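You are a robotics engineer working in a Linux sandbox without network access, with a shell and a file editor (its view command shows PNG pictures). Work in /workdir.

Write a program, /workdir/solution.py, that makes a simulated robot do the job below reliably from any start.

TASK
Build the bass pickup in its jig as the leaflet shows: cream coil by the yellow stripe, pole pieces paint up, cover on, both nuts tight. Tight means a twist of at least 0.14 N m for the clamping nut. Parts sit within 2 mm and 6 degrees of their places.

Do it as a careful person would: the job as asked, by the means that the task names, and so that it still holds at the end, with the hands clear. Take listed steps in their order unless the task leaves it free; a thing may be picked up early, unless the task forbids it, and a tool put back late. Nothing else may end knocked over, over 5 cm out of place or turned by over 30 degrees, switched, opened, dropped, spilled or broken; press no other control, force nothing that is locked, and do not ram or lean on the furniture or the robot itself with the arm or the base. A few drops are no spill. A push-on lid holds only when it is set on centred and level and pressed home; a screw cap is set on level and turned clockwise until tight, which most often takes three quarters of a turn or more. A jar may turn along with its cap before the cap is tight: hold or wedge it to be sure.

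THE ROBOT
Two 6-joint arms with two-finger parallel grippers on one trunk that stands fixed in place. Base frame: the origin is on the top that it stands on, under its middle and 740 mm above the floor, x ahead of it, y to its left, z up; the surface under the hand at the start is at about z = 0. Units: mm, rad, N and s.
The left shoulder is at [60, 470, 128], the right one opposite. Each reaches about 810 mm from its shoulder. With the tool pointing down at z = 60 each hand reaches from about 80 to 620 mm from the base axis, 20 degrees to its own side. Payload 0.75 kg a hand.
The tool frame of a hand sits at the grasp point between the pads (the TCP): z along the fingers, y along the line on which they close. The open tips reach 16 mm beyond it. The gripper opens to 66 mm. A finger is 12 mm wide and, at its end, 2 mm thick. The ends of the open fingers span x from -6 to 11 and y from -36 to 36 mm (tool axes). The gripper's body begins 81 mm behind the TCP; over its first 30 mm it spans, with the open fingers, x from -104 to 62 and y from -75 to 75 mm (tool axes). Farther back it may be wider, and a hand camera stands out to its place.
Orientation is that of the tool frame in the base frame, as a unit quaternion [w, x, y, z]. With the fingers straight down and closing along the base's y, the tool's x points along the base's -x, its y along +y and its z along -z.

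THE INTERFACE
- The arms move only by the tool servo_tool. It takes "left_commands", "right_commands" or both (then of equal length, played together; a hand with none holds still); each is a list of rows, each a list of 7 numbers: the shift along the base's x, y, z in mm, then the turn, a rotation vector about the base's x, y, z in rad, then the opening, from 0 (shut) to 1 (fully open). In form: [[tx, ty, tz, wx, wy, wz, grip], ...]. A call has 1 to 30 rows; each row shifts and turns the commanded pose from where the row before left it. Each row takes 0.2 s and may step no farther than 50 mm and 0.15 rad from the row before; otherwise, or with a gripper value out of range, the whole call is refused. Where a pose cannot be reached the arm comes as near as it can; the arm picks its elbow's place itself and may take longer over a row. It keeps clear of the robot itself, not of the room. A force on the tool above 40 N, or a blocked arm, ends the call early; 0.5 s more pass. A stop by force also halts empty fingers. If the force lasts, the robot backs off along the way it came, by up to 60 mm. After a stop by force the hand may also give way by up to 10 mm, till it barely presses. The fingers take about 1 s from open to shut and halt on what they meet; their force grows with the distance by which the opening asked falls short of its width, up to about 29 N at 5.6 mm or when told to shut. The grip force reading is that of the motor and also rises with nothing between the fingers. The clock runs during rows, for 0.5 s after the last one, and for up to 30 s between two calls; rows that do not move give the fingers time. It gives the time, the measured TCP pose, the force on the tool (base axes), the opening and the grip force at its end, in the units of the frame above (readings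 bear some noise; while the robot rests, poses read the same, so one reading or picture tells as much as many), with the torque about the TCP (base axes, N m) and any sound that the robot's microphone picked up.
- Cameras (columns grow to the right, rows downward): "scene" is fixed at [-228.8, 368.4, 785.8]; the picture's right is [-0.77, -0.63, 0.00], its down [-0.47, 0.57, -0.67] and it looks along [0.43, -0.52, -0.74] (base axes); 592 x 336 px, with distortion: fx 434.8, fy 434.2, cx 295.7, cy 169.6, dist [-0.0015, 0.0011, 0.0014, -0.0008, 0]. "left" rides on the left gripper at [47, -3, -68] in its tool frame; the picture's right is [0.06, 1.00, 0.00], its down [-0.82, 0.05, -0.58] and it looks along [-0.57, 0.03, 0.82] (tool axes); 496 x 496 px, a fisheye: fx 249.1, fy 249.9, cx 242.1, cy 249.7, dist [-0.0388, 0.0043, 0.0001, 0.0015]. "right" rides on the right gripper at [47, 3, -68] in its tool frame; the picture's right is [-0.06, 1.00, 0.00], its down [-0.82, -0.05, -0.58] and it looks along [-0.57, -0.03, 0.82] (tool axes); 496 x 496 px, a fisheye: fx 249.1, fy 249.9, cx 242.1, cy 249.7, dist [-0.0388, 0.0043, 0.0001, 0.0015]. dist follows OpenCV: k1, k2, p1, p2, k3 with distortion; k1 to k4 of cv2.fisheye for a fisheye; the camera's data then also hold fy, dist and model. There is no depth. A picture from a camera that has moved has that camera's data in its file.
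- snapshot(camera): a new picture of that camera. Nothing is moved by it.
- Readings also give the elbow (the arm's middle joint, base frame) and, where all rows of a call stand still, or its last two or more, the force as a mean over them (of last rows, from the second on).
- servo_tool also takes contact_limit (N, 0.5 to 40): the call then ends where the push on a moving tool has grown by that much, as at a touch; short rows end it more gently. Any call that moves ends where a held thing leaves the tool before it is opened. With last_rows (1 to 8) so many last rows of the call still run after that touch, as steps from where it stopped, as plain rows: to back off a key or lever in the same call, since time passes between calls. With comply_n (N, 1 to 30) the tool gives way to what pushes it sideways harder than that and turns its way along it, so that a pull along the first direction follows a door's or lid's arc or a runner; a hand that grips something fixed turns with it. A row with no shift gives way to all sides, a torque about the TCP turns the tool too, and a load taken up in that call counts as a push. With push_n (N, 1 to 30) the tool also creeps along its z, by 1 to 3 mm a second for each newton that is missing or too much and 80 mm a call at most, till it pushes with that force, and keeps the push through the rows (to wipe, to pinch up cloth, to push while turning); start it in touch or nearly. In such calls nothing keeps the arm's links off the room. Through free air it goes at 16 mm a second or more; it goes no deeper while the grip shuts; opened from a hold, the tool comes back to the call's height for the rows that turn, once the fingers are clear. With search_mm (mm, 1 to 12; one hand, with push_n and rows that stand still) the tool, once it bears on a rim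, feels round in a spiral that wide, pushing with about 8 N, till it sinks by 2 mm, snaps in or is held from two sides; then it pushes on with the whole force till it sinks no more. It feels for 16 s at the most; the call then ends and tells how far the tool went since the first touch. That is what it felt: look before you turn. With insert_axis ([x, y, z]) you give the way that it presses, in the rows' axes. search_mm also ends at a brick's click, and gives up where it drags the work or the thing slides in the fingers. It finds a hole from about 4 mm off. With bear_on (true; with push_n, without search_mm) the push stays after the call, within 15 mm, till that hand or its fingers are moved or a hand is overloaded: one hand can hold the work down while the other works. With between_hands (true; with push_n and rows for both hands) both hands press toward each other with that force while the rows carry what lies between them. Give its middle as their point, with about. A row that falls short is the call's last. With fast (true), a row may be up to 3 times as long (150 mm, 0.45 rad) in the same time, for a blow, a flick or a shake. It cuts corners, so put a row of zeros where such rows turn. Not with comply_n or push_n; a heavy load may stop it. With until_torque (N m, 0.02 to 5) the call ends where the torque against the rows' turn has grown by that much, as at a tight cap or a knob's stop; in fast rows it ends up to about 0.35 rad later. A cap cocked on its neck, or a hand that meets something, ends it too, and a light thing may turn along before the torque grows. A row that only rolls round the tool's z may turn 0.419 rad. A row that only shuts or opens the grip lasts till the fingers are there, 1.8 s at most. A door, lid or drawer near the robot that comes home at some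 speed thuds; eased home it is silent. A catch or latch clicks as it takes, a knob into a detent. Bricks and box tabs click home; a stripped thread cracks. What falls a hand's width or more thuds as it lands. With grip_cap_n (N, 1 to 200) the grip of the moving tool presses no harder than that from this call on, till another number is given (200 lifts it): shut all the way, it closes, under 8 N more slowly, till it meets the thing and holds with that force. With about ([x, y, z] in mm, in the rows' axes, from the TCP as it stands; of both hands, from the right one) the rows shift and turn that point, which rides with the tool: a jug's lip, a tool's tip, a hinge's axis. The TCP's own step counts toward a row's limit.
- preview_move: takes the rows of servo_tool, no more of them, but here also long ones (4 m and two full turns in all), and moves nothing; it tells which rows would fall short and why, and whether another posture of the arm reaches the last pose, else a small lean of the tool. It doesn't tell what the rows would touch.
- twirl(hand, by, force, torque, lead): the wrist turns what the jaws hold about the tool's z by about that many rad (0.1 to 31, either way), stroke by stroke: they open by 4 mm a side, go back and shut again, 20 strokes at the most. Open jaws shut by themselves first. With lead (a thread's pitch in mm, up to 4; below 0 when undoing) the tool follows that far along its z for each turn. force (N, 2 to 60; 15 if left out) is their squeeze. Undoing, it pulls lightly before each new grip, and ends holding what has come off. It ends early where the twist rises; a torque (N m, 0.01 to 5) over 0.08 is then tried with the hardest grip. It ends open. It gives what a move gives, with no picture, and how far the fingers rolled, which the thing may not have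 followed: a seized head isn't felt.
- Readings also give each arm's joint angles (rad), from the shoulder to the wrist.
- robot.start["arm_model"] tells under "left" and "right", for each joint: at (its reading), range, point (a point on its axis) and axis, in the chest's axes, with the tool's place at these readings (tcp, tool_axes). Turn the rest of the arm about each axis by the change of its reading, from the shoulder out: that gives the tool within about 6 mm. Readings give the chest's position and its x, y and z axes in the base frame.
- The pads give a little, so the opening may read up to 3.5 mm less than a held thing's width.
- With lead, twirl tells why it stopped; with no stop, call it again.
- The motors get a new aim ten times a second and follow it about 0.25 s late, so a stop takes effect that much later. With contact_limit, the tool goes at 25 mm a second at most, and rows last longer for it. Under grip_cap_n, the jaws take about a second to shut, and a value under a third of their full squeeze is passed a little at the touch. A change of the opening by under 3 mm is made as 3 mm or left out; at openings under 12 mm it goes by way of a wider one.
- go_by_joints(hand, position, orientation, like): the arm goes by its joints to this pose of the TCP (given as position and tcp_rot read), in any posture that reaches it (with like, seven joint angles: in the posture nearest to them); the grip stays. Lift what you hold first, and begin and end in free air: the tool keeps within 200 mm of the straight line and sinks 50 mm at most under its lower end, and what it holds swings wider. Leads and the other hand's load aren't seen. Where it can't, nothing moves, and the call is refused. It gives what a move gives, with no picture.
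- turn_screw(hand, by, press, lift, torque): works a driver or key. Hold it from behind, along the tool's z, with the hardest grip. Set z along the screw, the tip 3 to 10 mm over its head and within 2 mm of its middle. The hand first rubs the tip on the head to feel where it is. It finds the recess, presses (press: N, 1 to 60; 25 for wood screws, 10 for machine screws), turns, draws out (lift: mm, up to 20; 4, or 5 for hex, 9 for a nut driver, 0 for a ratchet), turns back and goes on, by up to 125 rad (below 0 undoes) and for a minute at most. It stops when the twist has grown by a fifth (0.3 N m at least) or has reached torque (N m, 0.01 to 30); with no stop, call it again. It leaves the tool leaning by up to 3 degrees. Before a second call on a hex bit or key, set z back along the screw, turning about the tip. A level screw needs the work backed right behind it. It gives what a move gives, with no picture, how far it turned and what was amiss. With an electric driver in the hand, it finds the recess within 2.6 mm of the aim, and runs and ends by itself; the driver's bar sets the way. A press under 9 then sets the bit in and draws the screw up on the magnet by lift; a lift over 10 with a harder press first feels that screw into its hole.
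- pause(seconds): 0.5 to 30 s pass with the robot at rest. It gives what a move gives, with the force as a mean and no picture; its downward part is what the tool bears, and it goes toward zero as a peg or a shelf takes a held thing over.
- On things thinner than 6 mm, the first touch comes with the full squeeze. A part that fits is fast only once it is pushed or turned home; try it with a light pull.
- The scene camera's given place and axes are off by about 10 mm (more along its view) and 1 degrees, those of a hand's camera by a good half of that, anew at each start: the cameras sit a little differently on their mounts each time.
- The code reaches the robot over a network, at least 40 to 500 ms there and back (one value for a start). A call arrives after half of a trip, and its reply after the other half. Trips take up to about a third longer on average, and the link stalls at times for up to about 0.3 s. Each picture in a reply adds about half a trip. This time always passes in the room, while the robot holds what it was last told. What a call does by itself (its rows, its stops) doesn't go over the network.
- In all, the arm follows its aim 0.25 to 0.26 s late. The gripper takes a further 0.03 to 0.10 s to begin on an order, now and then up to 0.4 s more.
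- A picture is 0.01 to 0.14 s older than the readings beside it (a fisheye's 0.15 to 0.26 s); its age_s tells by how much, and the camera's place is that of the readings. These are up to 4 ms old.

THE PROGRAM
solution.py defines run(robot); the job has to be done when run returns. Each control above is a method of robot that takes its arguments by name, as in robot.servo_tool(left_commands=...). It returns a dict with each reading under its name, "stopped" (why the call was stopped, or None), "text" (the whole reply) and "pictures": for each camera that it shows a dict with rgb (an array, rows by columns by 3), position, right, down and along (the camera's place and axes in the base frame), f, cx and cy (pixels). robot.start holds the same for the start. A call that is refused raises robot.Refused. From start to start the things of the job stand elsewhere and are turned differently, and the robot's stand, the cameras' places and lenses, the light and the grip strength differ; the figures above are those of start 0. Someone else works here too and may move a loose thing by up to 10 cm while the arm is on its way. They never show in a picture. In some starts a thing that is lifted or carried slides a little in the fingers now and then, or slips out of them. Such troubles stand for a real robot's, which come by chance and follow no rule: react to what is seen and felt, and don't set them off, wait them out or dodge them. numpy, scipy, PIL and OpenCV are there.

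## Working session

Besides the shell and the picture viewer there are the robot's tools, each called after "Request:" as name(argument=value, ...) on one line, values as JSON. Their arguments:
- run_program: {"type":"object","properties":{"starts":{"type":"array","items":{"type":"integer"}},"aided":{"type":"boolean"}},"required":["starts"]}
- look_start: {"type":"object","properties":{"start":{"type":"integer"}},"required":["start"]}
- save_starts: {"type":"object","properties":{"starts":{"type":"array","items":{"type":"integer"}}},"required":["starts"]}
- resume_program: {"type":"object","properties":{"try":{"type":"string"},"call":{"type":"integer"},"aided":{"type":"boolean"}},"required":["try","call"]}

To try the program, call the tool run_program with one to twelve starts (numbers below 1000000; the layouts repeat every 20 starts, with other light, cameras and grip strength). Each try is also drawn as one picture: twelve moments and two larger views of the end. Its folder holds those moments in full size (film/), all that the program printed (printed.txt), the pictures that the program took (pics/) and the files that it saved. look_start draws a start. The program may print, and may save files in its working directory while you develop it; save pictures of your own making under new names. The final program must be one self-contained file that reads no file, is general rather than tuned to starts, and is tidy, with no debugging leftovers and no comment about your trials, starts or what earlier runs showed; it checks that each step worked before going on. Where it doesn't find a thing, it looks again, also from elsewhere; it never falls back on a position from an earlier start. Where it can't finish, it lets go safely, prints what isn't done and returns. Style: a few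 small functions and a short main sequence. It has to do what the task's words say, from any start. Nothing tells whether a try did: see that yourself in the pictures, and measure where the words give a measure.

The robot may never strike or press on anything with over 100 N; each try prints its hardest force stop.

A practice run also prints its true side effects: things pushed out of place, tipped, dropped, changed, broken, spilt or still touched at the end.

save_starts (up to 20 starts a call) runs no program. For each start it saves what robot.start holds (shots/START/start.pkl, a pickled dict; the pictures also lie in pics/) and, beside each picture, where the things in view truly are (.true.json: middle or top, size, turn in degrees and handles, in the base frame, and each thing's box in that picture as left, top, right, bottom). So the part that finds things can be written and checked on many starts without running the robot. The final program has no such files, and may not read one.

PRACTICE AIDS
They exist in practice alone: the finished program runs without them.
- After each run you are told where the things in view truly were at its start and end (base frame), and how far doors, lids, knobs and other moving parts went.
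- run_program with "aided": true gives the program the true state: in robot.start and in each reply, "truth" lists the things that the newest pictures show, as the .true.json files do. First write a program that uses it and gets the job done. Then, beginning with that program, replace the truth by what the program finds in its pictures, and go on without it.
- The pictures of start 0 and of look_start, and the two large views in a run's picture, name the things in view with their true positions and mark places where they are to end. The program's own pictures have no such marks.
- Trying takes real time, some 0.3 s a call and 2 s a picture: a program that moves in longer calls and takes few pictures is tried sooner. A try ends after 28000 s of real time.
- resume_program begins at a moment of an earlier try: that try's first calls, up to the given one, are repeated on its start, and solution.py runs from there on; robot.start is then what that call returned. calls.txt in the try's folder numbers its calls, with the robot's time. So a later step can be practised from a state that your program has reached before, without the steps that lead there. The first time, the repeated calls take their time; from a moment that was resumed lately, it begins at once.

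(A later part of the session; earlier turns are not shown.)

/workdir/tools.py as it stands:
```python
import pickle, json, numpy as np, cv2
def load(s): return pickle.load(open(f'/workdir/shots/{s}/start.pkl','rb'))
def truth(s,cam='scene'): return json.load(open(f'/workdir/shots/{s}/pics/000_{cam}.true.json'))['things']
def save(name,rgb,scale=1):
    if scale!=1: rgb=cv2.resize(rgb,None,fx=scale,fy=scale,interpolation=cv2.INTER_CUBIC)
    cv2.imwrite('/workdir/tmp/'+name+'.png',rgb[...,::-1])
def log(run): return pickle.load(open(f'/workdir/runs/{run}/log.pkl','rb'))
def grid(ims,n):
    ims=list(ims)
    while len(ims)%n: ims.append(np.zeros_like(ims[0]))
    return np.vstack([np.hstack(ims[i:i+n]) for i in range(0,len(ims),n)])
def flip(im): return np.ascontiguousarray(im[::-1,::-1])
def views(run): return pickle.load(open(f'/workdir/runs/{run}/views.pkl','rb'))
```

```bash
cd /workdir && cat src/e_finding.py
```

```text
# ------------------------------------------------- finding things, calibrating

KINDS = {"cream": "coil", "black": "coil", "red": "pole", "blue": "pole"}
ROUND = ("pole", "nut")
REST_HEIGHT = {"jig": 0, "rack": 0, "plate": 14, "coil": 0, ON_EDGE: 0, "cover": 0}
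# How far a pose may be off, in mm and rad along and about its own axes.
FREE = [15, 15, 15, 0.1, 0.1, 0.2]
ON_TABLE, ASKEW = [8, 8, 0.8, 0.005, 0.005, 0.2], [8, 8, 4, 0.08, 0.12, 0.2]
STANDING, LYING = [4, 4, 0.6, 0.004, 0.004, 0.001], [0.4, 4, 4, 0.2, 0.005, 0.001]
TUMBLED, NUDGED = [4, 4, 4, 0.3, 0.3, 0.001], [1, 1, 1, 0.01, 0.01, 0.01]
ERROR_SIZES = np.r_[np.radians([1, 0.7, 0.7, 2, 2, 1.5, 0.15]), 7, 7, 7, np.radians([0.7] * 3)]

Sight = collections.namedtuple("Sight", "view name fit")


class Thing:
    def __init__(self, kind, place, name=None):
        self.kind, self.pose, self.name = kind, place, name or KINDS.get(kind, kind)
        self.shape, self.done = SHAPES[self.name], False

    @property
    def middle(self):
        return apply(self.pose, self.shape.size * Z / 2)

    @property
    def top(self):
        return apply(self.pose, self.shape.corners)[:, 2].max()

    @property
    def upright(self):
        return self.pose[2, 2] > 0.7 and self.name != ON_EDGE

    def covers(self, point, margin):
        """Whether a point lies over or under the thing."""
        return self.shape.distance(apply(inv(self.pose), [[*point[:2], self.pose[2, 3] + 1]]))[0] < margin

    def same(self, other):
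        return other.kind == self.kind and self.covers(other.middle, 3)


def blobs(mask, least):
    """The pixels (column, row) of each connected patch."""
    count, labels, stats, _ = cv2.connectedComponentsWithStats(mask.astype(np.uint8))
    return [np.argwhere(labels == label)[:, ::-1] for label in range(1, count) if stats[label, 4] >= least]


def colour_masks(view):
    red, blue, light = view.tints()
    grey = (red > 0.14) & (red < 0.4) & (blue > -0.06)
    brass = np.uint8((blue < np.clip(0.55 * light, -0.55, -0.22)) & (red > 0.15))
    brass = cv2.morphologyEx(cv2.medianBlur(brass, 3), cv2.MORPH_CLOSE, np.ones((5, 5), np.uint8)) > 0
    masks = {"any": np.hypot(red, blue) > 0.17, "teal": (blue > 0.1) & (blue < 0.35) & (red < -0.05),
             "red": (red > 0.58) & (blue > -0.15), "blue": (blue > 0.34) & (red < 0.15), "nut": brass,
             "bare": (np.hypot(red, blue) > 0.12) | (light < -0.3), "copper": (red > 0.55) & (blue < -0.05) & (blue > -0.5),
             "rack": (red > 0.35) & (red < 0.52) & (blue > -0.25) & (blue < 0) & (light > -0.1),
             "plate": (red > 0.14) & ((blue < -0.25) | (light > 0.6)), "cover": grey & (light > 0),
             "cream": grey & (light > 0) & ((blue < 0.14) | (light > 0.75)), "black": grey & (light < 0)}
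    return {name: mask & view.usable for name, mask in masks.items()}


def sight_fingers(view):
    """Where the fingers are in the camera frame, which shows how the camera is mounted."""
    shape, usable, view.usable = finger_edges(view.width), view.usable, view.rim
    grey = view.image.mean(2)
    strength = cv2.GaussianBlur(np.minimum(np.hypot(*np.gradient(grey)), 10) * (cv2.erode(grey, np.ones((5, 5))) < 70), (0, 0), 1.5)
    start = inv(view.arm.nominal_mount)
    offsets = np.array(list(itertools.product(np.arange(-16, 16.1, 1.6), repeat=3)))
    merit = view.sample(view.project(apply(start, shape.points[::2]) + offsets[:, None]), strength).sum(1)
    fits = [view.fit(shape, shift(*offset) @ start, [8, 8, 8, 0.015, 0.015, 0.015]) for offset in offsets[np.argsort(-merit)[:30]]]
    view.usable = usable
    return Sight(view, "fingers", max(fits, key=lambda fit: fit.count))


def sight_flat(view, name, mask, play):
    """Fits of a flat-lying shape to those patches of the mask that have about its size."""
    shape, z, sights = SHAPES[name], REST_HEIGHT[name], []
    size = shape.size
    for pixels in blobs(mask, 120):
        middle, sides, angle = cv2.minAreaRect(np.float32(view.ground(pixels, z + size[2] * 0.6)[:, :2]))
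        if not (0.75 < max(sides) / size[1] < 1.3 and -10 < min(sides) - size[0] < 10 + size[2]):
            continue
        start = inv(view.camera) @ shift(*middle, z) @ turn(Z, angle + 90 * (sides[0] > sides[1]))
        fit = max((view.fit(shape, start @ turn(Z, spin) @ shift(x, y), play, (10, 6, 4, 2, 2))
                   for spin in ((0, 180) if name == "jig" else (0,)) for x, y in ((0, 0), (5, 0), (-5, 0), (0, 8), (0, -8))),
                  key=lambda fit: fit.count)
        if fit.score > 0.72 and fit.count > 0.55 * len(shape.points):
            sights.append(Sight(view, name, fit))
    return sights


def calibrate(arms, jig, sights):
    """Fit both arms' errors and the jig's place to all sights. The jig stays put, and all else lies level."""
    weights = []
    for _, name, fit in sights:
        noise = {"fingers": [0.02] * 3 + [1e-4] * 3, "jig": [0.3] * 3 + [1e-3] * 3}.get(name, [99, 99, 0.4, 1e-3, 1e-3, 9])
        weights.append(np.linalg.cholesky(np.linalg.inv(fit.spread + np.diag(np.square(noise)))).T)

    def misses(x):
        errors, result = dict(zip(arms, x[3:].reshape(-1, 13) * ERROR_SIZES)), [x[3:]]
        cameras = {view: view.arm.true_pose(view.q, errors[view.arm]) @ view.arm.mount(errors[view.arm])
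                   for view in {sight.view for sight in sights}}
        for (view, name, fit), weight in zip(sights, weights):
            seen = (view.arm.mount(errors[view.arm]) if name == "fingers" else cameras[view]) @ fit.pose
            known = (np.eye(4) if name == "fingers" else shift(*x[:2]) @ turn(Z, x[2]) if name == "jig"
                     else levelled(seen, REST_HEIGHT[name]))
            result.append(weight @ between(np.eye(4), inv(seen) @ known))
        return np.concatenate(result)

    start = np.concatenate([jig.pose[:2, 3], [heading(jig.pose[:3, 0])]] + [arm.errors / ERROR_SIZES for arm in arms])
    x = least_squares(misses, start, loss="soft_l1", f_scale=2, ftol=1e-4, max_nfev=25).x
    jig.pose = shift(*x[:2]) @ turn(Z, x[2])
    for arm, errors in zip(arms, x[3:].reshape(-1, 13)):
        arm.errors = errors * ERROR_SIZES
    return misses(x)


COUNTS = {"red": 4, "blue": 4, "nut": 2}
PITS = {"rack": RACK_FLOOR, "coil": 0}
COLOURED = {"pole": (SHAPES["pole"].solids()[1:], 15 * Z), "nut": (SHAPES["nut"].solids(), 18 * Z)}


def lying(name, angle, rise=0):
    """A pole or a nut on its side, with its middle over the origin and its top end toward the angle, raised by so many degrees."""
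    radius, _, length = SHAPES[name].drums[-1]
    return shift(z=min(radius, 10.8) - rise / 12) @ turn(Z, angle) @ turn(Y, 90 - rise) @ shift(z=-length / 2)


def rolled_level(place):
    """A round thing's pose, rolled about its axis till its y is level and its x points down."""
    return place @ turn(Z, heading(-place[2, :2]))


def level(things, point):
    """The height of the surface under a point."""
    return max([0] + [thing.pose[2, 3] + high[2] for thing in things for low, high in thing.shape.boxes
                      if (np.abs(apply(inv(thing.pose), point)[:2]) < high[:2]).all()])


def attitudes(name, flat):
    """The ways in which a pole or a nut can rest, each with the height of the surface there and how odd it is."""
    ways = [np.eye(4), shift(z=SHAPES[name].size[2]) @ turn(X, 180)]
    ways += [lying(name, angle, rise) for angle in range(0, 360, 20) for rise in {"pole": [0], "nut": [0, 15.5]}[name]]
    levels = {0} | {round(thing.pose[2, 3] + high[2]) for thing in flat for _, high in thing.shape.boxes}
    pits = {(round(thing.pose[2, 3] + PITS[thing.name]), round(thing.top)) for thing in flat
            if thing.name in PITS and thing.done and name == "pole"}
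    return ([(shift(z=z) @ way, z, 0.12 * (z > 0) + 0.05 * (way[2, 2] < -0.9)) for z in levels for way in ways]
            + [(shift(z=floor), rim, 0) for floor, rim in pits])


def play_of(name, place):
    if name in ROUND:
        return STANDING if abs(place[2, 2]) > 0.9 else LYING
    return ON_TABLE if place[2, 2] > 0.9995 else np.multiply(ASKEW, [1, 1, 1, 1, 0.02 if name == ON_EDGE else 1, 1])


def overlap(view, masks, kind, place):
    """How well a pole or a nut at this place agrees with a view's colours; None if it is out of sight."""
    name, T = KINDS.get(kind, kind), inv(view.camera) @ place
    outlines = [view.project(apply(T, corners)) for corners in COLOURED[name][0]]
    low, high = np.int32(np.vstack(outlines).min(0)) - 4, np.int32(np.vstack(outlines).max(0)) + 6
    window = np.s_[low[1]:high[1], low[0]:high[0]]
    if low.min() < 0 or high.max() > len(view.rim) or (high - low).max() < 16:
        return None
    mask, usable, drawn = masks[kind][window], view.usable[window], np.zeros((high - low)[::-1], np.uint8)
    for outline in outlines:
        cv2.fillConvexPoly(drawn, cv2.convexHull(np.int32((outline - low) * 8)), 1, shift=3)
    if usable[drawn > 0].mean() < 0.8:
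        return None
    bare = view.sample(view.project(apply(T, np.linspace(2 * Z, 7 * Z, 4))), masks["bare"]).mean()
    return (mask & (drawn > 0)).sum() / (mask | (drawn > 0) & usable).sum() * (0.75 + 0.25 * bare)


def tumble(place, pivot, merit):
    """The pose near this one with the greatest merit. Found by random descent."""
    random, best = np.random.default_rng(0), (merit(place), place)
    for size in np.geomspace(1, 0.15, 200):
        place = best[1] @ pivot @ motion(size * random.normal(size=6) * [3, 3, 3, 0.4, 0.4, 0]) @ inv(pivot)
        best = max(best, (merit(place), place), key=lambda choice: choice[0])
    return best[1]


def agreement(views, masks, kind, place):
    """How well a pole or a nut at this place agrees with the colours in the views that show it best."""
    scores = [overlap(view, masks[view], kind, place) for view in views]
    scores = sorted((score for score in scores if score is not None), reverse=True)
    count = max(2, round(0.6 * len(scores)))
    return sum(scores[:count]) / count


def explain(view, pixel, views, masks, kind, flat):
    """The place of a pole or a nut that best explains a patch of colour at this pixel, with a score."""
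    name, merit = KINDS.get(kind, kind), functools.partial(agreement, views, masks, kind)
    shape, centre, rests = SHAPES[name], COLOURED[name][1], attitudes(name, flat)
    middles = {z: view.ground(pixel, z)[0] for z in {apply(rest, centre)[2].round() for rest, _, _ in rests}}
    levels = {z: level(flat, middle) for z, middle in middles.items()}
    places = [(shift(*(middles[z] - apply(rest, centre))[:2]) @ rest, odd) for rest, surface, odd in rests
              for z in [apply(rest, centre)[2].round()] if abs(levels[z] - surface) < 1.5]
    ranked = sorted(((merit(place) - odd, place, odd) for place, odd in places), key=lambda choice: -choice[0])
    starts = [(place, play_of(name, place), odd) for score, place, odd in ranked[:5] if score > 0.33]
    close = [other for other in views if other is not view and np.linalg.norm(other.camera[:3, 3] - view.ground(pixel, 12)) < 250]
    close, choices = close[:3] * (len(views) <= 4), []
    for place, _, _ in starts[:2] if len(close) > 1 else ():
        gaps = [thing.shape.distance(apply(inv(thing.pose) @ place, shape.corners)).min() for thing in flat]
        propped = abs(place[2, 2]) < 0.9 and min(gaps) < 1
        if propped or ranked[0][0] < 0.75:
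            starts.append((tumble(place, shift(*centre), merit), TUMBLED, 0.05 if propped else 0.13))
    for place, play, odd in starts:
        place = view.camera @ view.fit(shape, inv(view.camera) @ place, play, (5, 3, 3, 2), partners=close).pose
        sharp = np.mean([seer.fit(shape, inv(seer.camera) @ place, NUDGED, (3, 2)).score for seer in [view] + close])
        if apply(place, shape.corners)[:, 2].min() > -4 and (sharp > 0.42 or odd == 0):
            choices.append((merit(place) + 0.3 * sharp - odd, rolled_level(place)))
            log("   round", kind, odd, odd, merit(place), sharp, place)
    return max(choices, key=lambda choice: choice[0], default=(0, None))


def spot_small(views, masks, kind, ground, flat, known):
    """The poles of one colour, or the nuts, whose places agree with all views and are not known yet."""
    name, found = KINDS.get(kind, kind), [(np.inf, place) for place in known]
    width, centre = SHAPES[name].size[0], COLOURED[name][1]
    for view in views:
        taken = view.silhouette([apply(place, corners) for place in known for corners in COLOURED[name][0]], inv(view.camera))
        masks[view][kind] &= cv2.dilate(np.uint8(taken), np.ones((5, 5), np.uint8)) == 0
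    patches = [(view, pixels) for view in views for pixels in blobs(masks[view][kind], 12 if name == "pole" else 60)]
    for view, pixels in sorted(patches, key=lambda patch: -len(patch[1])) * (len(known) < COUNTS[kind]):
        pixel = pixels.mean(0)[None]
        spot = view.ground(pixel, 12)[0]
        area = len(pixels) * np.sum((spot - view.camera[:3, 3]) ** 2) / view.focal.prod()
        settled = [apply(place, centre) for score, place in found if score > 0.85]
        if (area < {"pole": 400, "nut": 1500}[name] and ground.room(spot[None])[0] > 2
                and all(np.linalg.norm(view.ground(pixel, other[2])[0] - other) > width / 2 + 4 for other in settled)):
            score, place = explain(view, pixel, views, masks, kind, flat)
            rivals = [score > 0.63 and np.linalg.norm(apply(place - other, centre)) < 0.9 * width for _, other in found]
            if score > max([0.63] + [other for (other, _), rival in zip(found, rivals) if rival]):
                found = [choice for choice, rival in zip(found, rivals) if not rival] + [(score, place)]
    return [Thing(kind, place) for _, place in sorted(found, key=lambda choice: -choice[0])[len(known):COUNTS[kind]]]


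def cover_paint(views, paints, name, ground, known):
    """Poses of a flat thing, the best first, at which it fills a patch of its paint in all views. Found by random descent."""
    low, high = SHAPES[name].boxes[0]
    half, random = (high - low) / 2, np.random.default_rng(0)
    grid = np.array(list(itertools.product((-1, 0, 1), np.linspace(-1, 1, 7), [0])))
    rim = grid[np.abs(grid).max(1) == 1]
    probes = np.vstack([grid * (half - 3), rim * half + 6 * np.trunc(rim)])
    weights = np.r_[np.ones(len(grid)) / len(grid), -np.ones(len(rim)) / len(rim)]
    solids = [apply(thing.pose, corners) for thing in known for corners in thing.shape.solids()[thing.name == "jig":]]
    maps = {view: cv2.GaussianBlur(paints[view] * (2 - 0.7 * view.silhouette(solids, inv(view.camera))) - view.usable, (0, 0), 1.5)
            for view in views}
    seeds = np.vstack([view.ground(np.argwhere(paints[view][::3, ::3])[:, ::-1] * 3, 15) for view in views])
    seeds = seeds[(ground.room(seeds) > 0) & (np.hypot(seeds[:, 0] - 250, 0.7 * seeds[:, 1]) < 360)]
    cells = np.unique(np.round(seeds / 15), axis=0, return_index=True)[1]
    if len(cells) == 0:
        return []
    states = np.c_[seeds[random.choice(cells, 120)], random.uniform(0, 180, 120), np.zeros((120, 2))]
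    for step in range(24):
        spread = np.array([20, 20, 8, 40, 5, 8]) * 0.88 ** step
        tries = states[:, None] + spread * random.normal(size=(len(states), 24, 6)) * (np.arange(24) > 0)[:, None]
        tries = np.clip(tries.reshape(-1, 6), [-999, -999, half[2], -999, -30, -45], [999, 999, 60, 999, 30, 45])
        turns = Rotation.from_euler("ZXY", tries[:, 3:], degrees=True).as_matrix()
        points = tries[:, None, :3] + probes @ turns.transpose(0, 2, 1)
        scores = np.mean([view.sample(view.project(apply(inv(view.camera), points)), maps[view]) for view in views], 0) @ weights
        scores -= 0.001 * np.abs(tries[:, 4:]).sum(1)
        best = scores.reshape(-1, 24).argmax(1) + 24 * np.arange(len(states))
        best = best[np.argsort(-scores[best])][:max(len(best) * 4 // 5, 30)]
        states = tries[best]
    fresh = [all(np.linalg.norm(state[:2] - other[:2]) > 6 for other in states[:index]) for index, state in enumerate(states)]
    return [pose(turns[index], tries[index, :3]) for index in best[fresh][:4]]


def fit_views(views, name, middle, others):
    """Fit a shape, from a rough pose of its middle, to the four views that show it best. Gives their agreement and the pose."""
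    def shown(view):
        points = apply(inv(view.camera) @ middle, shape.points)
        return view.sample(view.project(points), view.usable).mean() ** 2 / np.linalg.norm(points.mean(0))

    def fit(view, place, *options, partners=()):
        to_camera = inv(view.camera)
        return view.fit(shape, to_camera @ place, *options, [(other.shape, to_camera @ other.pose) for other in others], partners)

    def settle(start, play):
        if name == ON_EDGE:
            start = start @ turn(Y, np.degrees(np.arctan2(start[2, 0], start[2, 2])))
        place = views[0].camera @ fit(views[0], start, play, (9, 6, 4, 3), partners=views[1:]).pose
        fits = [fit(view, place, NUDGED, (4, 2, 2)) for view in views]
        return np.mean(sorted(fit.score * (fit.count > 25) for fit in fits)[-3:]) * (place[2, 2] > 0.7), place

    shape, height = SHAPES[name], REST_HEIGHT[name]
    views, foot = sorted(views, key=shown, reverse=True)[:4], middle @ shift(z=-shape.size[2] / 2)
    flat, place = settle(levelled(foot, height), [8, 8, 0.05, 0.001, 0.001, 0.2])
    play = play_of(name, turn(X, 10))
    best = max((settle(start, play) for start in (foot, levelled(foot, foot[2, 3]))), key=lambda choice: choice[0])
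    nudges = [nudge for way in BOTH for nudge in (shift(y=10 * way), shift(y=19 * way), shift(z=7 * way), turn(Y, 15 * way))]
    for nudge in nudges * 2:
        if 0.3 < best[0] < 0.9 and flat < 0.8:
            best = max(best, settle(best[1] @ nudge, play), key=lambda choice: choice[0])
    return max(best, (flat + 0.12, levelled(place, height)), key=lambda choice: choice[0])


def rough_poses(views, masks, kind, ground, known):
    """Where the middle of a flat thing may be: first by its outline on the bare mat, then by its paint."""
    name, middles = KINDS.get(kind, kind), []
    sights = [sight for view in views for sight in sight_flat(view, name, masks[view]["any"], [8, 8, 2, 0.02, 0.02, 0.2])]
    for view, _, fit in sorted(sights, key=lambda sight: np.linalg.norm(sight.fit.pose[:3, 3]) / sight.fit.score ** 4):
        middle = view.camera @ fit.pose @ shift(z=SHAPES[name].size[2] / 2)
        if all(np.linalg.norm(middle - other) > 15 for other in middles):
            middles.append(middle)
            yield middle
    yield from cover_paint(views, {view: masks[view][kind] | masks[view]["copper"] & (name == "coil") for view in views}, name, ground, known)


def painted(views, masks, paint, thing):
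    """The share of the views in which the middle of a thing's top has this colour."""
    face = apply(thing.pose, [(0, y, thing.shape.size[2]) for y in (-19, 0, 19)])
    shares = [[view.sample(view.project(apply(inv(view.camera), face)), mask).mean() for mask in (masks[view][paint], view.usable)]
              for view in views]
    coloured, usable = np.sum(shares, 0)
    return coloured / (usable + 0.1)


def spot_flat(views, masks, kind, ground, known):
    """The rack, the baseplate, a coil or the cover, however it lies: a list of one, or of none."""
    name, best, found = KINDS.get(kind, kind), 0.66, []
    for form, paint in [(name, kind)] + [(ON_EDGE, "copper")] * (name == "coil"):
        for middle in rough_poses(views, masks, kind, ground, known):
            score, place = fit_views(views, form, middle, [thing for thing in known if thing.name != "stand"])
            thing = Thing(kind, place, form)
            inside = any(other.shape.distance(apply(inv(other.pose), [thing.middle]))[0] < -1 for other in known)
            log("   flat", kind, form, score, painted(views, masks, paint, thing), place[:3, 3], place)
            if score > best and painted(views, masks, paint, thing) > 0.2 and not inside:
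                best, found = score, [thing]
            if best > 0.85:
                break
        if found:
            break
    return found


class Ground:
    """A map of what stands ahead of the robot and is too big to be a part: the leaflet and the mat's rim."""

    CELL, CORNER, SIZE = 4.0, np.array([180, -700]), (150, 350)

    def __init__(self):
        self.cells = np.c_[np.argwhere(np.ones(self.SIZE)) * self.CELL + self.CORNER, np.zeros(np.prod(self.SIZE))]
        self.open, self.distance = self.cells[:, 0] < 200, np.full(self.SIZE, 999.0)

    def add(self, views, masks, things):
        for view in views:
            seen = apply(inv(view.camera), self.cells)
            bare = cv2.morphologyEx(np.uint8(view.usable & ~masks[view]["any"] & (view.tints()[2] > -0.8)),
                                    cv2.MORPH_OPEN, np.ones((7, 7), np.uint8))
            shown = view.sample(view.project(seen).reshape(*self.SIZE, 2), bare).ravel() > 0.9
            self.open |= shown & (np.linalg.norm(seen, axis=1) < 600)
        for thing in things:
            self.open |= thing.shape.distance(apply(inv(thing.pose), self.cells + thing.pose[2, 3] * Z)) < 14
        taken = cv2.morphologyEx(np.uint8(~self.open).reshape(self.SIZE), cv2.MORPH_OPEN,
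                                 cv2.getStructuringElement(cv2.MORPH_ELLIPSE, (15, 15)))
        labels = cv2.connectedComponents(taken)[1]
        taken &= np.isin(labels, labels[-1])
        self.distance = self.CELL * (cv2.distanceTransform(1 - taken, cv2.DIST_L2, 5) - cv2.distanceTransform(taken, cv2.DIST_L2, 5))

    def room(self, points):
        """How far points lie from those things, which lean back as the leaflet does."""
        feet = points[:, :2] - 0.45 * points[:, 2:] * [1, 0]
        index = np.int32(np.round((feet - self.CORNER) / self.CELL))
        inside = np.clip(index, 0, np.subtract(self.SIZE, 1))
        return self.distance[inside[:, 0], inside[:, 1]] + self.CELL * np.maximum(-index[:, 0], 0)
```

```bash
cd /workdir && cat src/c_shapes.py src/d_vision.py; cat build.sh final.py res.sh
```

```text
# -------------------------------------------------------------------- shapes

BOTH, ON_EDGE = (-1, 1), "coil on edge"
BLOCK_TOP, STUD_TOP, STUD_Y = 28.0, 45.0, 63.0
PLATE_TOP, COIL_X, COIL_TOP, HOLE_YS = 2.0, 16.5, 12.0, (-28.5, -9.5, 9.5, 28.5)
POLE_LENGTH, NUT_LENGTH, RACK_FLOOR = 20.0, 30.0, 4.0


class Shape:
    """A thing's edges, for fitting it to pictures, and the boxes and drums that it fills."""

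    def __init__(self):
        self.points, self.tangents = np.zeros((0, 3)), np.zeros((0, 3))
        self.boxes, self.drums, self.outlined = [], [], []

    def add(self, points, tangents):
        self.points, self.tangents = np.vstack([self.points, points]), np.vstack([self.tangents, tangents])

    def line(self, a, b, count):
        self.add(np.linspace(a, b, count + 2)[1:-1], np.tile(unit(np.subtract(b, a)), (count, 1)))

    def ring(self, x, y, z, radius, count=14):
        way = circle(count)
        self.add([x, y, z] + radius * way, np.cross(Z, way))

    def outline(self, x0, x1, y0, y1, z):
        for y in (y0, y1):
            self.line((x0, y, z), (x1, y, z), int((x1 - x0) / 4) + 2)
        for x in (x0, x1):
            self.line((x, y0, z), (x, y1, z), int((y1 - y0) / 4) + 2)

    def block(self, half_x, half_y, top):
        self.outline(-half_x, half_x, -half_y, half_y, top)
        self.boxes.append(np.array([[-half_x, -half_y, 0], [half_x, half_y, top]]))

    def drum(self, radius, bottom, top, count=20):
        self.ring(0, 0, top, radius, count)
        self.ring(0, 0, bottom, radius, count)
        self.drums.append((radius, bottom, top))
        self.outlined.append((radius, bottom, top))

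    def edges(self, eye):
        """Edge points and their directions, with the drums' outlines as seen from the eye."""
        points, tangents = [self.points], [self.tangents]
        for radius, bottom, top in self.outlined:
            spread = np.arccos(min(radius / (np.hypot(*eye[:2]) + 1e-9), 1))
            for angle in np.arctan2(eye[1], eye[0]) + spread * np.array(BOTH):
                side = radius * np.cos(angle), radius * np.sin(angle)
                points.append(np.linspace([*side, bottom], [*side, top], 9)[1:-1])
                tangents.append(np.tile(Z, (7, 1)))
        return np.vstack(points), np.vstack(tangents)

    def hides(self, eye, points, margin=-0.15):
        """Which points the thing hides from the eye."""
        ray = points - eye + 1e-9
        hidden = np.zeros(len(points), bool)
        for low, high in self.boxes:
            a, b = (low - margin - eye) / ray, (high + margin - eye) / ray
            enter, leave = np.minimum(a, b).max(1), np.maximum(a, b).min(1)
            hidden |= (enter < leave) & (enter < 1) & (leave > 0)
        for radius, bottom, top in self.drums:
            square, half = (ray[:, :2] ** 2).sum(1), ray[:, :2] @ eye[:2]
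            root = np.sqrt(np.maximum(half ** 2 - square * (eye[:2] @ eye[:2] - (radius + margin) ** 2), 0))
            a, b = (bottom - margin - eye[2]) / ray[:, 2], (top + margin - eye[2]) / ray[:, 2]
            enter = np.maximum((-half - root) / square, np.minimum(a, b))
            leave = np.minimum((-half + root) / square, np.maximum(a, b))
            hidden |= (enter < leave) & (enter < 1) & (leave > 0)
        return hidden

    def distance(self, points):
        """How far points lie outside the thing."""
        gaps = [np.abs(points - (low + high) / 2) - (high - low) / 2 for low, high in self.boxes]
        gaps += [np.c_[np.hypot(points[:, 0], points[:, 1]) - radius, np.abs(points[:, 2] - (low + top) / 2) - (top - low) / 2]
                 for radius, low, top in self.drums]
        return np.min([np.linalg.norm(np.maximum(gap, 0), axis=1) + np.minimum(gap.max(1), 0) for gap in gaps], 0)

    def solids(self):
        """The corner points of each convex piece."""
        return [np.array(list(itertools.product(*box.T))) for box in self.boxes] + [
            np.vstack([radius * circle(16) + z * Z for z in ends]) for radius, *ends in self.drums]

    def corners(self):
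        return np.vstack(self.solids())

    def size(self):
        return np.ptp(self.corners, axis=0)


def circle(count):
    angles = np.arange(count) * 2 * np.pi / count
    return np.c_[np.cos(angles), np.sin(angles), np.zeros(count)]


def make_shapes():
    """All shapes stand on z = 0 with their length along y; poles and nuts have their axis along z."""
    shapes = {name: Shape() for name in ("jig", "rack", "stand", "plate", "coil", ON_EDGE, "cover", "pole", "nut")}
    jig, rack, stand, plate, coil, on_edge, cover, pole, nut = shapes.values()
    jig.block(48.8, 93.6, 15.5)
    jig.block(18.8, 77.5, BLOCK_TOP)
    jig.outline(-47.0, -36.7, -40, 40, 17.4)
    rack.block(35.9, 67.4, 12.2)
    stand.block(18, 50, 14)
    plate.block(28.4, 73, PLATE_TOP)
    coil.block(9.1, 46, COIL_TOP)
    cover.block(28.6, 50.1, 19.1)
    cover.boxes.append(np.array([[-11.1, -73.2, 0], [11.1, 73.2, 2]]))
    for y in HOLE_YS:
        coil.ring(0, y, COIL_TOP, 4.65)
    for end in BOTH:
        plate.ring(0, end * STUD_Y, PLATE_TOP, 2.8)
        coil.ring(0, end * 40, COIL_TOP, 1.95, 8)
        cover.ring(0, end * STUD_Y, 2, 2.76)
        cover.line((-11.1, end * 73.2, 2), (11.1, end * 73.2, 2), 8)
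        for side in BOTH:
            jig.ring(side * 39.9, end * 84.7, 17.8, 3.35, 10)
            plate.ring(side * COIL_X, end * 40, 8.6, 1.4, 6)
            cover.line((side * 11.1, end * 50.1, 2), (side * 11.1, end * 73.2, 2), 8)
            for y in (9.5, 28.5):
                cover.ring(side * COIL_X, end * y, 19.1, 5.1)
            for y in (15, 45):
                rack.ring(side * 16, end * y, 12.2, 5.34, 10)
    on_edge.boxes.append(np.array([[-6, -46, 0], [6, 46, 18]]))
    on_edge.outline(-4, 4, -45, 45, 18)
    pole.drum(4.5, 0, 9.6, 12)
    pole.drum(4.55, 9.6, POLE_LENGTH, 28)
    nut.drum(5.5, 0, 20, 12)
    nut.drum(11.8, 20, NUT_LENGTH, 28)
    for z in (0, NUT_LENGTH):
        nut.ring(0, 0, z, 2.65, 12)
    return shapes


SHAPES = make_shapes()


def finger_edges(width):
    """The sharp edges of both fingers, in the tool frame."""
    fingers = Shape()
    for side in BOTH:
        near, far, far_root, outer, outer_root = (np.array([[7.76, 0, 16], [-1.43, -0.1, 15.9], [-23.5, 6.1, -45.2], [
            8.49, 1.4, 16], [17.9, 22.5, -31.4]]) + width / 2 * Y) * [1, side, 1]
        fingers.line(near, far, 8)
        fingers.line(far, far_root, 24)
        fingers.line(outer, outer_root, 24)
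    return fingers


def finger_slices(width, side, count):
    """The corners of one finger's cross-sections from its tip to its root, in the tool frame."""
    depths, far, near, inner, outer = np.array([[-72, -30, 26, 9, 45], [-44, -23.5, 26, 6.1, 31], [
        -36.7, -20.5, 19, 5.3, 25], [16, -1.5, 8.5, 0, 1.8]]).T
    return np.array([[(np.interp(z, depths, x), side * (width / 2 + np.interp(z, depths, y)), z)
                      for x in (far, near) for y in (inner, outer)] for z in np.linspace(16, -72, count)])


@functools.cache
def gripper_points(width):
    """Points that outline the gripper and the wrist, in the tool frame."""
    fingers = [finger_slices(width, side, 19).reshape(-1, 3) for side in BOTH]
    body = [(x, y, z) for x in np.linspace(-104, 62, 7) for y in np.linspace(-75, 75, 5) for z in (-81, -111)]
    camera = [(x, y, -62) for x in (40, 62) for y in (-18, 18)]
    return np.vstack(fingers + [body, camera] + [50 * circle(8) - depth * Z for depth in (160, 220)])


def robot_bodies(arms):
    """The camera mast and the arms' feet, as (shape, pose)."""
    foot, tube, base = Shape(), Shape(), Shape()
    foot.drums, tube.drums = [(50, 0, 44), (40, 44, 90)], [(26, 0, 600)]
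    base.drums = [(104, 0, 22), (68, 0, 190)]
    base.boxes = [np.array([[-190, -50, 0], [0, 50, 60]]), np.array([[-80, -98, 0], [80, 98, 80]])]
    return [(foot, np.eye(4)), (tube, shift(z=70) @ turn(Y, -16))] + [(base, shift(*arm.points[0, :2])) for arm in arms]


# -------------------------------------------------------------------- vision


def camera_pose(picture):
    return axes_pose([picture["right"], picture["down"], picture["along"]], picture["position"])


class View:
    """A hand camera's picture, with the posture in which it was taken."""

    def __init__(self, arm, picture):
        self.arm, self.q, self.width = arm, arm.q, arm.width
        self.focal, self.centre = np.array([picture["f"], picture["fy"]]), np.array([picture["cx"], picture["cy"]])
        self.lens = np.r_[picture["dist"][::-1], 1]
        self.image = cv2.GaussianBlur(picture["rgb"].astype(np.float32), (0, 0), 0.7)
        self.rim = cv2.circle(np.zeros(self.image.shape[:2], np.uint8), self.centre.astype(int).tolist(), 265, 1, -1) > 0
        self.update()

    def update(self):
        """Place the camera by the arm's present calibration and mask out the fingers."""
        self.tool = self.arm.true_pose(self.q)
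        self.camera = self.tool @ self.arm.mount()
        pieces = [piece for side in BOTH for slices in [finger_slices(self.width, side, 13)]
                  for piece in np.concatenate([slices[1:], slices[:-1]], 1)]
        fingers = self.silhouette(pieces, inv(self.arm.mount()))
        self.usable = self.rim & (cv2.dilate(fingers.astype(np.uint8), np.ones((5, 5), np.uint8)) == 0)

    def project(self, points):
        across = np.hypot(points[..., 0], points[..., 1]) + 1e-9
        angle = np.arctan2(across, points[..., 2])
        return points[..., :2] * (angle * np.polyval(self.lens, angle ** 2) / across)[..., None] * self.focal + self.centre

    def ground(self, pixels, z):
        """Where the pixels' rays meet the level z."""
        flat = (pixels - self.centre) / self.focal
        bent = angle = np.linalg.norm(flat, axis=-1) + 1e-9
        for _ in range(6):
            angle = bent / np.polyval(self.lens, angle ** 2)
        rays = np.c_[flat * (np.sin(angle) / bent)[:, None], np.cos(angle)] @ self.camera[:3, :3].T
        return self.camera[:3, 3] + rays * ((z - self.camera[2, 3]) / np.minimum(rays[:, 2], -1e-3))[:, None]

    def sample(self, pixels, image=None):
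        pixels = np.asarray(pixels, np.float32).reshape(len(pixels), -1, 2)
        image = self.image if image is None else image.astype(np.float32)
        return cv2.remap(image, pixels[..., 0], pixels[..., 1], cv2.INTER_LINEAR)

    def silhouette(self, solids, T):
        mask = np.zeros(self.rim.shape, np.uint8)
        for corners in solids:
            cv2.fillConvexPoly(mask, cv2.convexHull(np.int32(self.project(apply(T, corners)) * 8)), 1, shift=3)
        return mask > 0

    def tints(self):
        """Log red and blue over green, and log brightness, each against the mat's."""
        light = np.log(self.image + 8)
        tints = np.dstack([light[..., 0] - light[..., 1], light[..., 2] - light[..., 1], light.mean(2)])
        green = self.usable & (tints[..., 0] < -0.08) & (tints[..., 1] < -0.1)
        return np.moveaxis(tints - np.median(tints[green if green.any() else self.rim], 0), 2, 0)

    def match(self, shape, T, reach, others):
        """For each visible edge point, the nearest strong edge across it within reach (pixels)."""
        eye = inv(T)[:3, 3]
        points, tangents = shape.edges(eye)
        pixels = self.project(apply(T, points))
        shown = ~shape.hides(eye, points) & (self.sample(pixels, self.usable)[:, 0] > 0.99)
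        for other, place in others:
            shown &= ~other.hides(inv(place)[:3, 3], apply(inv(place) @ T, points), 0.7)
        if shown.sum() < 10:
            return None
        points, pixels = points[shown], pixels[shown]
        along = unit(self.project(apply(T, points + 0.1 * tangents[shown])) - pixels)
        across, steps = along[:, ::-1] * [-1, 1], np.arange(-reach - 1, reach + 1.1, 0.5)
        line = pixels[:, None] + steps[:, None] * across[:, None]
        profile = sum(self.sample(line + offset * along[:, None]) for offset in (-0.8, 0, 0.8)) / 3
        slope = np.linalg.norm(profile[:, 2:] - profile[:, :-2], axis=-1)
        before, middle, after, steps = slope[:, :-2], slope[:, 1:-1], slope[:, 2:], steps[2:-2]
        merit = ((middle >= after) & (middle > before)) * np.minimum(middle, 25) * np.exp(-(steps / reach) ** 2)
        best = np.arange(len(points)), merit.argmax(1)
        bend = np.minimum(before[best] - 2 * middle[best] + after[best], -1e-6)
        offset = steps[best[1]] + 0.5 * np.clip(0.5 * (before[best] - after[best]) / bend, -1, 1)
        return points, pixels + offset[:, None] * across, across, np.clip((middle[best] - 2) / 8, 0, 1) * (merit[best] > 0)

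    def misses(self, T, points, pixels, across, strength):
        """How far matched edge points miss their edges, how that changes with the pose, and how sure each match is."""
        seen = apply(T, points)
        error = ((self.project(seen) - pixels) * across).sum(1)
        slope = ((self.project(seen[:, None] + 1e-3 * T[:3, :3].T) - pixels[:, None]) * across[:, None]).sum(2)
        slope = (slope - error[:, None]) / 1e-3
        return error, np.c_[slope, np.cross(points, slope)], strength

    def fit(self, shape, start, play, reaches=(8, 5, 3, 2, 2), others=(), partners=()):
        """Fit a shape's pose in the camera frame to the edges in this picture and in those of the partner views.

        play is how far (mm, rad; in the shape's frame) it may be from start. others hide it."""
        T, prior = start, np.diag(1 / np.square(play))
        frames = {view: inv(view.camera) @ self.camera for view in (self, *partners)}
        for reach in reaches:
            matches = {view: view.match(shape, frame @ T, reach, [(other, frame @ place) for other, place in others])
                       for view, frame in frames.items()}
            if matches[self] is None:
                return Fit(start, np.float64(0), 0, np.diag(np.square(play)))
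            for power in (1, 1, 2):
                error, J, strength = map(np.concatenate, zip(*(view.misses(frames[view] @ T, *found)
                                                               for view, found in matches.items() if found)))
                weight = strength / (1 + (4 * error / reach) ** 2) ** power
                H = J.T @ (J * weight[:, None]) + prior
                T = T @ motion(-np.linalg.solve(H, J.T @ (weight * error) + prior @ between(np.eye(4), inv(start) @ T)))
        good = (strength > 0.2) & (np.abs(error) < 0.8)
        return Fit(T, good.mean(), good.sum(), np.linalg.inv(H))


Fit = collections.namedtuple("Fit", "pose score count spread")
cd /workdir; cat src/[a-z]_*.py > lib.py
"""Make the self-contained solution from the sources: drop the dev log."""
import glob,re,ast
text=''.join(open(f).read() for f in sorted(glob.glob('/workdir/src/[a-z]_*.py')) if not f.endswith('a_log.py'))
lines=[l for l in text.split('\n') if not re.match(r'\s*log\(',l)]
text='\n'.join(lines); ast.parse(text); assert not re.search(r'(?<![\w.])log\(',text)
open('/workdir/solution.py','w').write(text); print(len(lines),'lines')
# sh res.sh CHECKPOINT LASTSTEP : go on from a checkpoint till so many parts are built in
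cat > /workdir/solution.py <<F
import sys; sys.path.insert(0,'/workdir')
import harness, lib
harness.instrument()
def run(robot):
    b=harness.restore(robot,'$1')
    if '/ck_s' in '$1': b.mishaps=[]
    elif not b.mishaps: b.mishaps=[b.working.tool]
    $3
    while lib.open_jobs(b) and sum(t.done for t in b.things)-3<$2 and len(b.mishaps)<8: lib.attempt(b,*lib.open_jobs(b)[0])
F
```

```bash
cd /workdir && cat harness.py chaos_main.py show.py; ls runs/065_start7 runs/065_start7/film | head -60
```

```text
import sys,time,pickle,os,copy; sys.path.insert(0,'/workdir')
import lib
from lib import *
np.set_printoptions(precision=2,suppress=True,linewidth=200)
USUAL={'taken','time','stopped','text','pictures','truth','chest position','chest axes'}
class Proxy:
    def __init__(s,robot,n=0): s.robot=robot; s.start=robot.start; s.Refused=robot.Refused; s.n=n; s.truth=None; s.last=None
    def __getattr__(s,name):
        f=getattr(s.robot,name)
        def call(**k):
            r=f(**k); s.n+=1; s.truth=r.get('truth',s.truth)
            for key in r:
                if key not in USUAL and not key.startswith(('left_','right_')) and 'joints allow' not in key: log('ODD',s.n,key,str(r[key])[:150])
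            if name=='snapshot': s.last=r
            return r
        return call
def checkpoint(b,name):
    r=b.robot; b.robot=None
    for a in b.arms: a.robot=None
    pickle.dump((b,r.n),open(f'ck_{name}.pkl','wb')); b.robot=r
    for a in b.arms: a.robot=r
    log('checkpoint',name,'call',r.n)
def restore(robot,path):
    b,n=pickle.load(open('/workdir/runs/'+path,'rb')); b.robot=Proxy(robot,n)
    for a in b.arms: a.robot=b.robot
    for a in b.arms: a.clockwise=np.eye(6)[5]*np.sign(a.axes[5]@a.flange[:3,2])
    for t in b.things: t.shape=SHAPES[t.name]
    return b
def describe(b): print(' '.join(f"{t.kind}{'' if t.upright else '~'}{t.middle[:2].round().astype(int).tolist()}".replace(' ','') for t in b.things))
LOG=[]
def keep(b,arm,tag):
    r=b.robot.snapshot(camera=arm.hand); pic=r['pictures'][arm.hand]
    LOG.append(dict(tag=tag,hand=arm.hand,q=arm.q.copy(),width=arm.width,pic=pic,truth=r.get('truth'),errors=arm.errors.copy(),
        grip=arm.load,taken=getattr(arm,'taken',None),held=None if arm.held is None else b.things.index(arm.held),things=[(t.kind,t.pose.copy(),t.done) for t in b.things]))
    pickle.dump(LOG.pop(),open('log.pkl','ab')); keep.n+=1; LINES.append(''); open('log.txt','a').write(f'[{keep.n-1}] '); return View(arm,pic)
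keep.n=0
def relive(b,e):
    a=b.arms[e['hand']=='right']; a.q=e['q']; a.width=e['width']; a.errors=e['errors']; a.load=e['grip']; a.taken=e.get('taken'); b.things=[]
    for k,T,d in e['things']: b.things.append(Thing(k,T)); b.things[-1].done=d
    b.jig=b.things[0]; a.held=None if e['held'] is None else b.things[e['held']]
    return a,View(a,e['pic'])
def six(T):
    d=between(np.eye(4),T); return np.r_[d[:3],np.degrees(d[3:])]
def spy():
    def look(b,arm): return keep(b,arm,f'{b.robot.n}')
    Bench.look=look
def truth_line(T,kind=None):
    return ' '.join(f"{t['name'].replace(' ','_')}{np.round(t['centre']).astype(int).tolist()}t{round(t.get('tilt',0))}".replace(' ','') for t in T or [] if 'centre' in t and (kind is None or kind in t['name']))
def instrument():
    spy(); build,recover,explore,inspect,search=lib.build,lib.recover,Bench.explore,Bench.inspect,Bench.search
    def stock(b): log('STOCK',' '.join(f"{t.kind}{'' if t.upright else '~'}{t.middle.round().astype(int).tolist()}".replace(' ','') for t in b.things if not t.done))
    def b2(b,step):
        build(b,step); checkpoint(b,f"s{sum(t.done for t in b.things)-4}")
    def r2(b,step):
        checkpoint(b,f't{b.robot.n}'); recover(b,step)
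    def e2(b): explore(b); stock(b); checkpoint(b,'explored')
    def i2(b,p,r): inspect(b,p,r); stock(b)
    def s2(b,t): search(b,t); stock(b)
    lib.build,lib.recover,Bench.explore,Bench.inspect,Bench.search=b2,r2,e2,i2,s2
import sys; sys.path.insert(0,'/workdir')
import harness, lib, numpy as np
harness.instrument()
def run(robot):
    rng=np.random.default_rng(int(abs(robot.start['pictures']['scene']['position'][0])*1000)); follow=lib.Arm.follow
    def chaotic(arm,path,rest=2,**k):
        if arm.held is not None and sys._getframe(1).f_code.co_name=='travel' and rng.random()<0.075:
            n=rng.integers(len(path))+1
            if arm.true_pose(path[n-1])[2,3]>45:
                follow(arm,path[:n],0); lib.log('CHAOS',arm.held.kind,arm.tool[:3,3])
                arm.opening=min(arm.width+6,66); arm.send([],rest=1); arm.set_jaws(0); return 'chaos: dropped '+arm.held.kind
        return follow(arm,path,rest,**k)
    lib.Arm.follow=chaotic
    lib.run(harness.Proxy(robot))
import sys
from harness import *
from tools import save,grid,flip
from off import overlay
class R: start=None; Refused=Exception
def bench(path='016_start0/ck_explored.pkl'):
    b=restore(R,path)
    for a in b.arms: a.load=None
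    return b
def logof(run):
    f=open(f'/workdir/runs/{run}/log.pkl','rb'); L=[]
    while f.peek(1): e=pickle.load(f); L+=e if isinstance(e,list) else [e]
    return L
if __name__=='__main__':
    L=logof(sys.argv[1]); idx=[int(i) for i in sys.argv[2].split(',')]; ims=[]
    for i in idx:
        im=flip(L[i]['pic']['rgb']); cv2.putText(im,f"{i} {L[i]['tag']}",(4,16),0,.55,(255,255,0),1,cv2.LINE_AA); ims.append(im)
    save('s',grid(ims,min(3,len(ims))))
def crop(v,rgb,P,extra=None,r=45,sc=5):
    c=v.project(apply(inv(v.camera),[P]))[0]
    M=np.array([[-sc,0,(c[0]+r)*sc],[0,-sc,(c[1]+r)*sc]],float)
    im=cv2.warpAffine(rgb,M,(2*r*sc,2*r*sc),flags=cv2.INTER_CUBIC)
    if extra is not None and len(extra):
        for p in v.project(apply(inv(v.camera),extra)): cv2.circle(im,tuple(np.int32((M@[*p,1])*16).tolist()),22,(255,0,255),-1,cv2.LINE_AA,4)
    return im
def shown(v,shape,T):
    eye=apply(inv(T),v.camera[:3,3]); P,_=shape.edges(eye); return apply(T,P[~shape.hides(eye,P)])
def gam(im,g=.6): return (255*(im/255.)**g).astype(np.uint8)
runs/065_start7:
calls.txt
ck_explored.pkl
ck_t128.pkl
ck_t167.pkl
ck_t222.pkl
ck_t224.pkl
ck_t226.pkl
ck_t228.pkl
ck_t230.pkl
film
film.png
log.pkl
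log.txt
pics
printed.txt
solution.py

runs/065_start7/film:
00_0s.png
01_26s.png
02_46s.png
03_73s.png
04_102s.png
05_123s.png
06_157s.png
07_192s.png
08_264s.png
09_331s.png
10_391s.png
11_465s.png
```

```bash
cd /workdir && grep -v "^ \[\|   round\|   flat" runs/065_start7/log.txt | cut -c1-220 | head -70; cat runs/065_start7/printed.txt | head -30; tail -12 runs/065_start7/calls.txt | cut -c1-300
```

```text
STOCK plate[284,234,15] cover[488,208,10] cream[383,166,6] black[436,353,6] red[371,-350,10] red[367,-176,10] red[309,-220,14] red[277,-250,14] blue[346,-124,10] blue[277,-280,14] blue[308,-249,14] blue[308,-189,14] nut~
checkpoint explored call 102
FETCH plate left 2.6 [284.36 234.43  15.  ] [0. 0. 1.] to [316.44  -0.07  28.  ] lean 15
[29] track plate 0.86 137 [-1.4  1.6 -0.3  0.1 -0.  -0.1]
   filled 0.86
[30] track plate 0.83 133 [-0.6  0.1  0.1 -0.  -0.  -0.1]
   filled 0.83
[31] load plate 0.78 116 [-0.2  1.1  0.4  0.1 -0.  -0.1]
jig jig 0.97 115 [-0.1 -0.1 -0.   0.   0.1 -0. ]
[32] load plate 0.82 122 [ 0.   1.   0.1  0.4 -0.  -0.1]
jig jig 0.97 180 [ 0.3 -0.5 -0.3  0.  -0.  -0. ]
CHAOS plate [372.83   1.69  74.13]
TROUBLE chaos: dropped plate
checkpoint t128 call 128
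STOCK cover[488,208,10] cream[383,166,6] black[436,353,6] red[371,-350,10] red[367,-176,10] red[309,-220,14] red[277,-250,14] blue[277,-280,14] blue[308,-249,14] blue[308,-189,14] nut~[466,-221,11] plate[386,2,10] blue[3
[37] seated plate 0.31 39 [ 0.3 -0.3  1.4 -1.4  0.2  0. ]
   off [0.37 0.37 3.3 ] jig 0.96 226 
[38] seated plate 0.29 42 [-0.1  0.   1.5  1.   0.2  0.2]
   off [0.36 0.15 2.9 ] jig 0.85 224 
[39] seated plate 0.29 47 [ 0.1 -0.   1.1 -1.1  0.2 -0.1]
   off [0.23 0.1  2.59] jig 0.86 233 
FETCH plate right 43.7 [385.79   2.46  10.06] [0.32 0.   0.95] to [316.44  -0.07  28.  ] lean 35
[40] track plate 0.78 117 [-1.3 -1.3 -0.8  0.  -4.8 -0.2]
   filled 0.73
[41] track plate 0.77 118 [ 0.7  0.   0.7 -0.2  2.6 -0.1]
   filled 0.74
TROUBLE the fingers did not get down round the plate
checkpoint t167 call 167
STOCK cover[488,208,10] cream[383,166,6] black[436,353,6] red[371,-350,10] red[367,-176,10] red[309,-220,14] red[277,-250,14] blue[277,-280,14] blue[308,-249,14] blue[308,-189,14] nut~[466,-221,11] blue[347,-124,10] plat
[46] seated plate 0.27 34 [-0.  -0.4  1.5 -1.6  0.1 -0.3]
   off [0.37 0.54 3.69] jig 0.97 227 
[47] seated plate 0.24 35 [-0.3  0.2  1.   1.1  0.3  0.3]
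   off [0.71 0.41 2.5 ] jig 0.87 229 
[48] seated plate 0.34 49 [ 0.3 -0.1  0.9 -1.1  0.4  0.1]
   off [0.53 0.17 2.47] jig 0.86 232 
STOCK cover[488,208,10] cream[383,166,6] black[436,353,6] red[371,-350,10] red[367,-176,10] red[309,-220,14] red[277,-250,14] blue[277,-280,14] blue[308,-249,14] blue[308,-189,14] nut~[466,-221,11] blue[347,-124,10] nut~
DRAG plate [386.36   2.05   9.85] [0.32 0.   0.95]
TROUBLE a pose is out of reach
checkpoint t222 call 222
TROUBLE a pose is out of reach
checkpoint t224 call 224
TROUBLE a pose is out of reach
checkpoint t226 call 226
TROUBLE a pose is out of reach
checkpoint t228 call 228
TROUBLE a pose is out of reach
checkpoint t230 call 230
TROUBLE a pose is out of reach
Mishap on trying to fit a plate: chaos: dropped plate
Mishap on trying to fit a plate: the fingers did not get down round the plate
Mishap on trying to fit a plate: a pose is out of reach
Mishap on trying to fit a plate: a pose is out of reach
Mishap on trying to fit a plate: a pose is out of reach
Mishap on trying to fit a plate: a pose is out of reach
Mishap on trying to fit a plate: a pose is out of reach
Mishap on trying to fit a plate: a pose is out of reach
While withdrawing: a pose is out of reach
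While withdrawing: no clear way leads to a pose
Not done: fit a plate, fit a cream coil, fit a black coil, fit a blue pole, fit a blue pole, fit a blue pole, fit a blue pole, fit a red pole, fit a red pole, fit a red pole, fit a red pole, fit a cover, fit a nut, fit a nut, tighten a nut, tighten a nut
223 452.1 s servo_tool
224 453.4 s servo_tool
225 454.6 s servo_tool
226 455.8 s servo_tool
227 457.0 s servo_tool
228 458.2 s servo_tool
229 459.5 s servo_tool
230 460.7 s servo_tool
231 461.7 s servo_tool
232 462.9 s servo_tool
233 464.1 s servo_tool
234 465.3 s servo_tool
```

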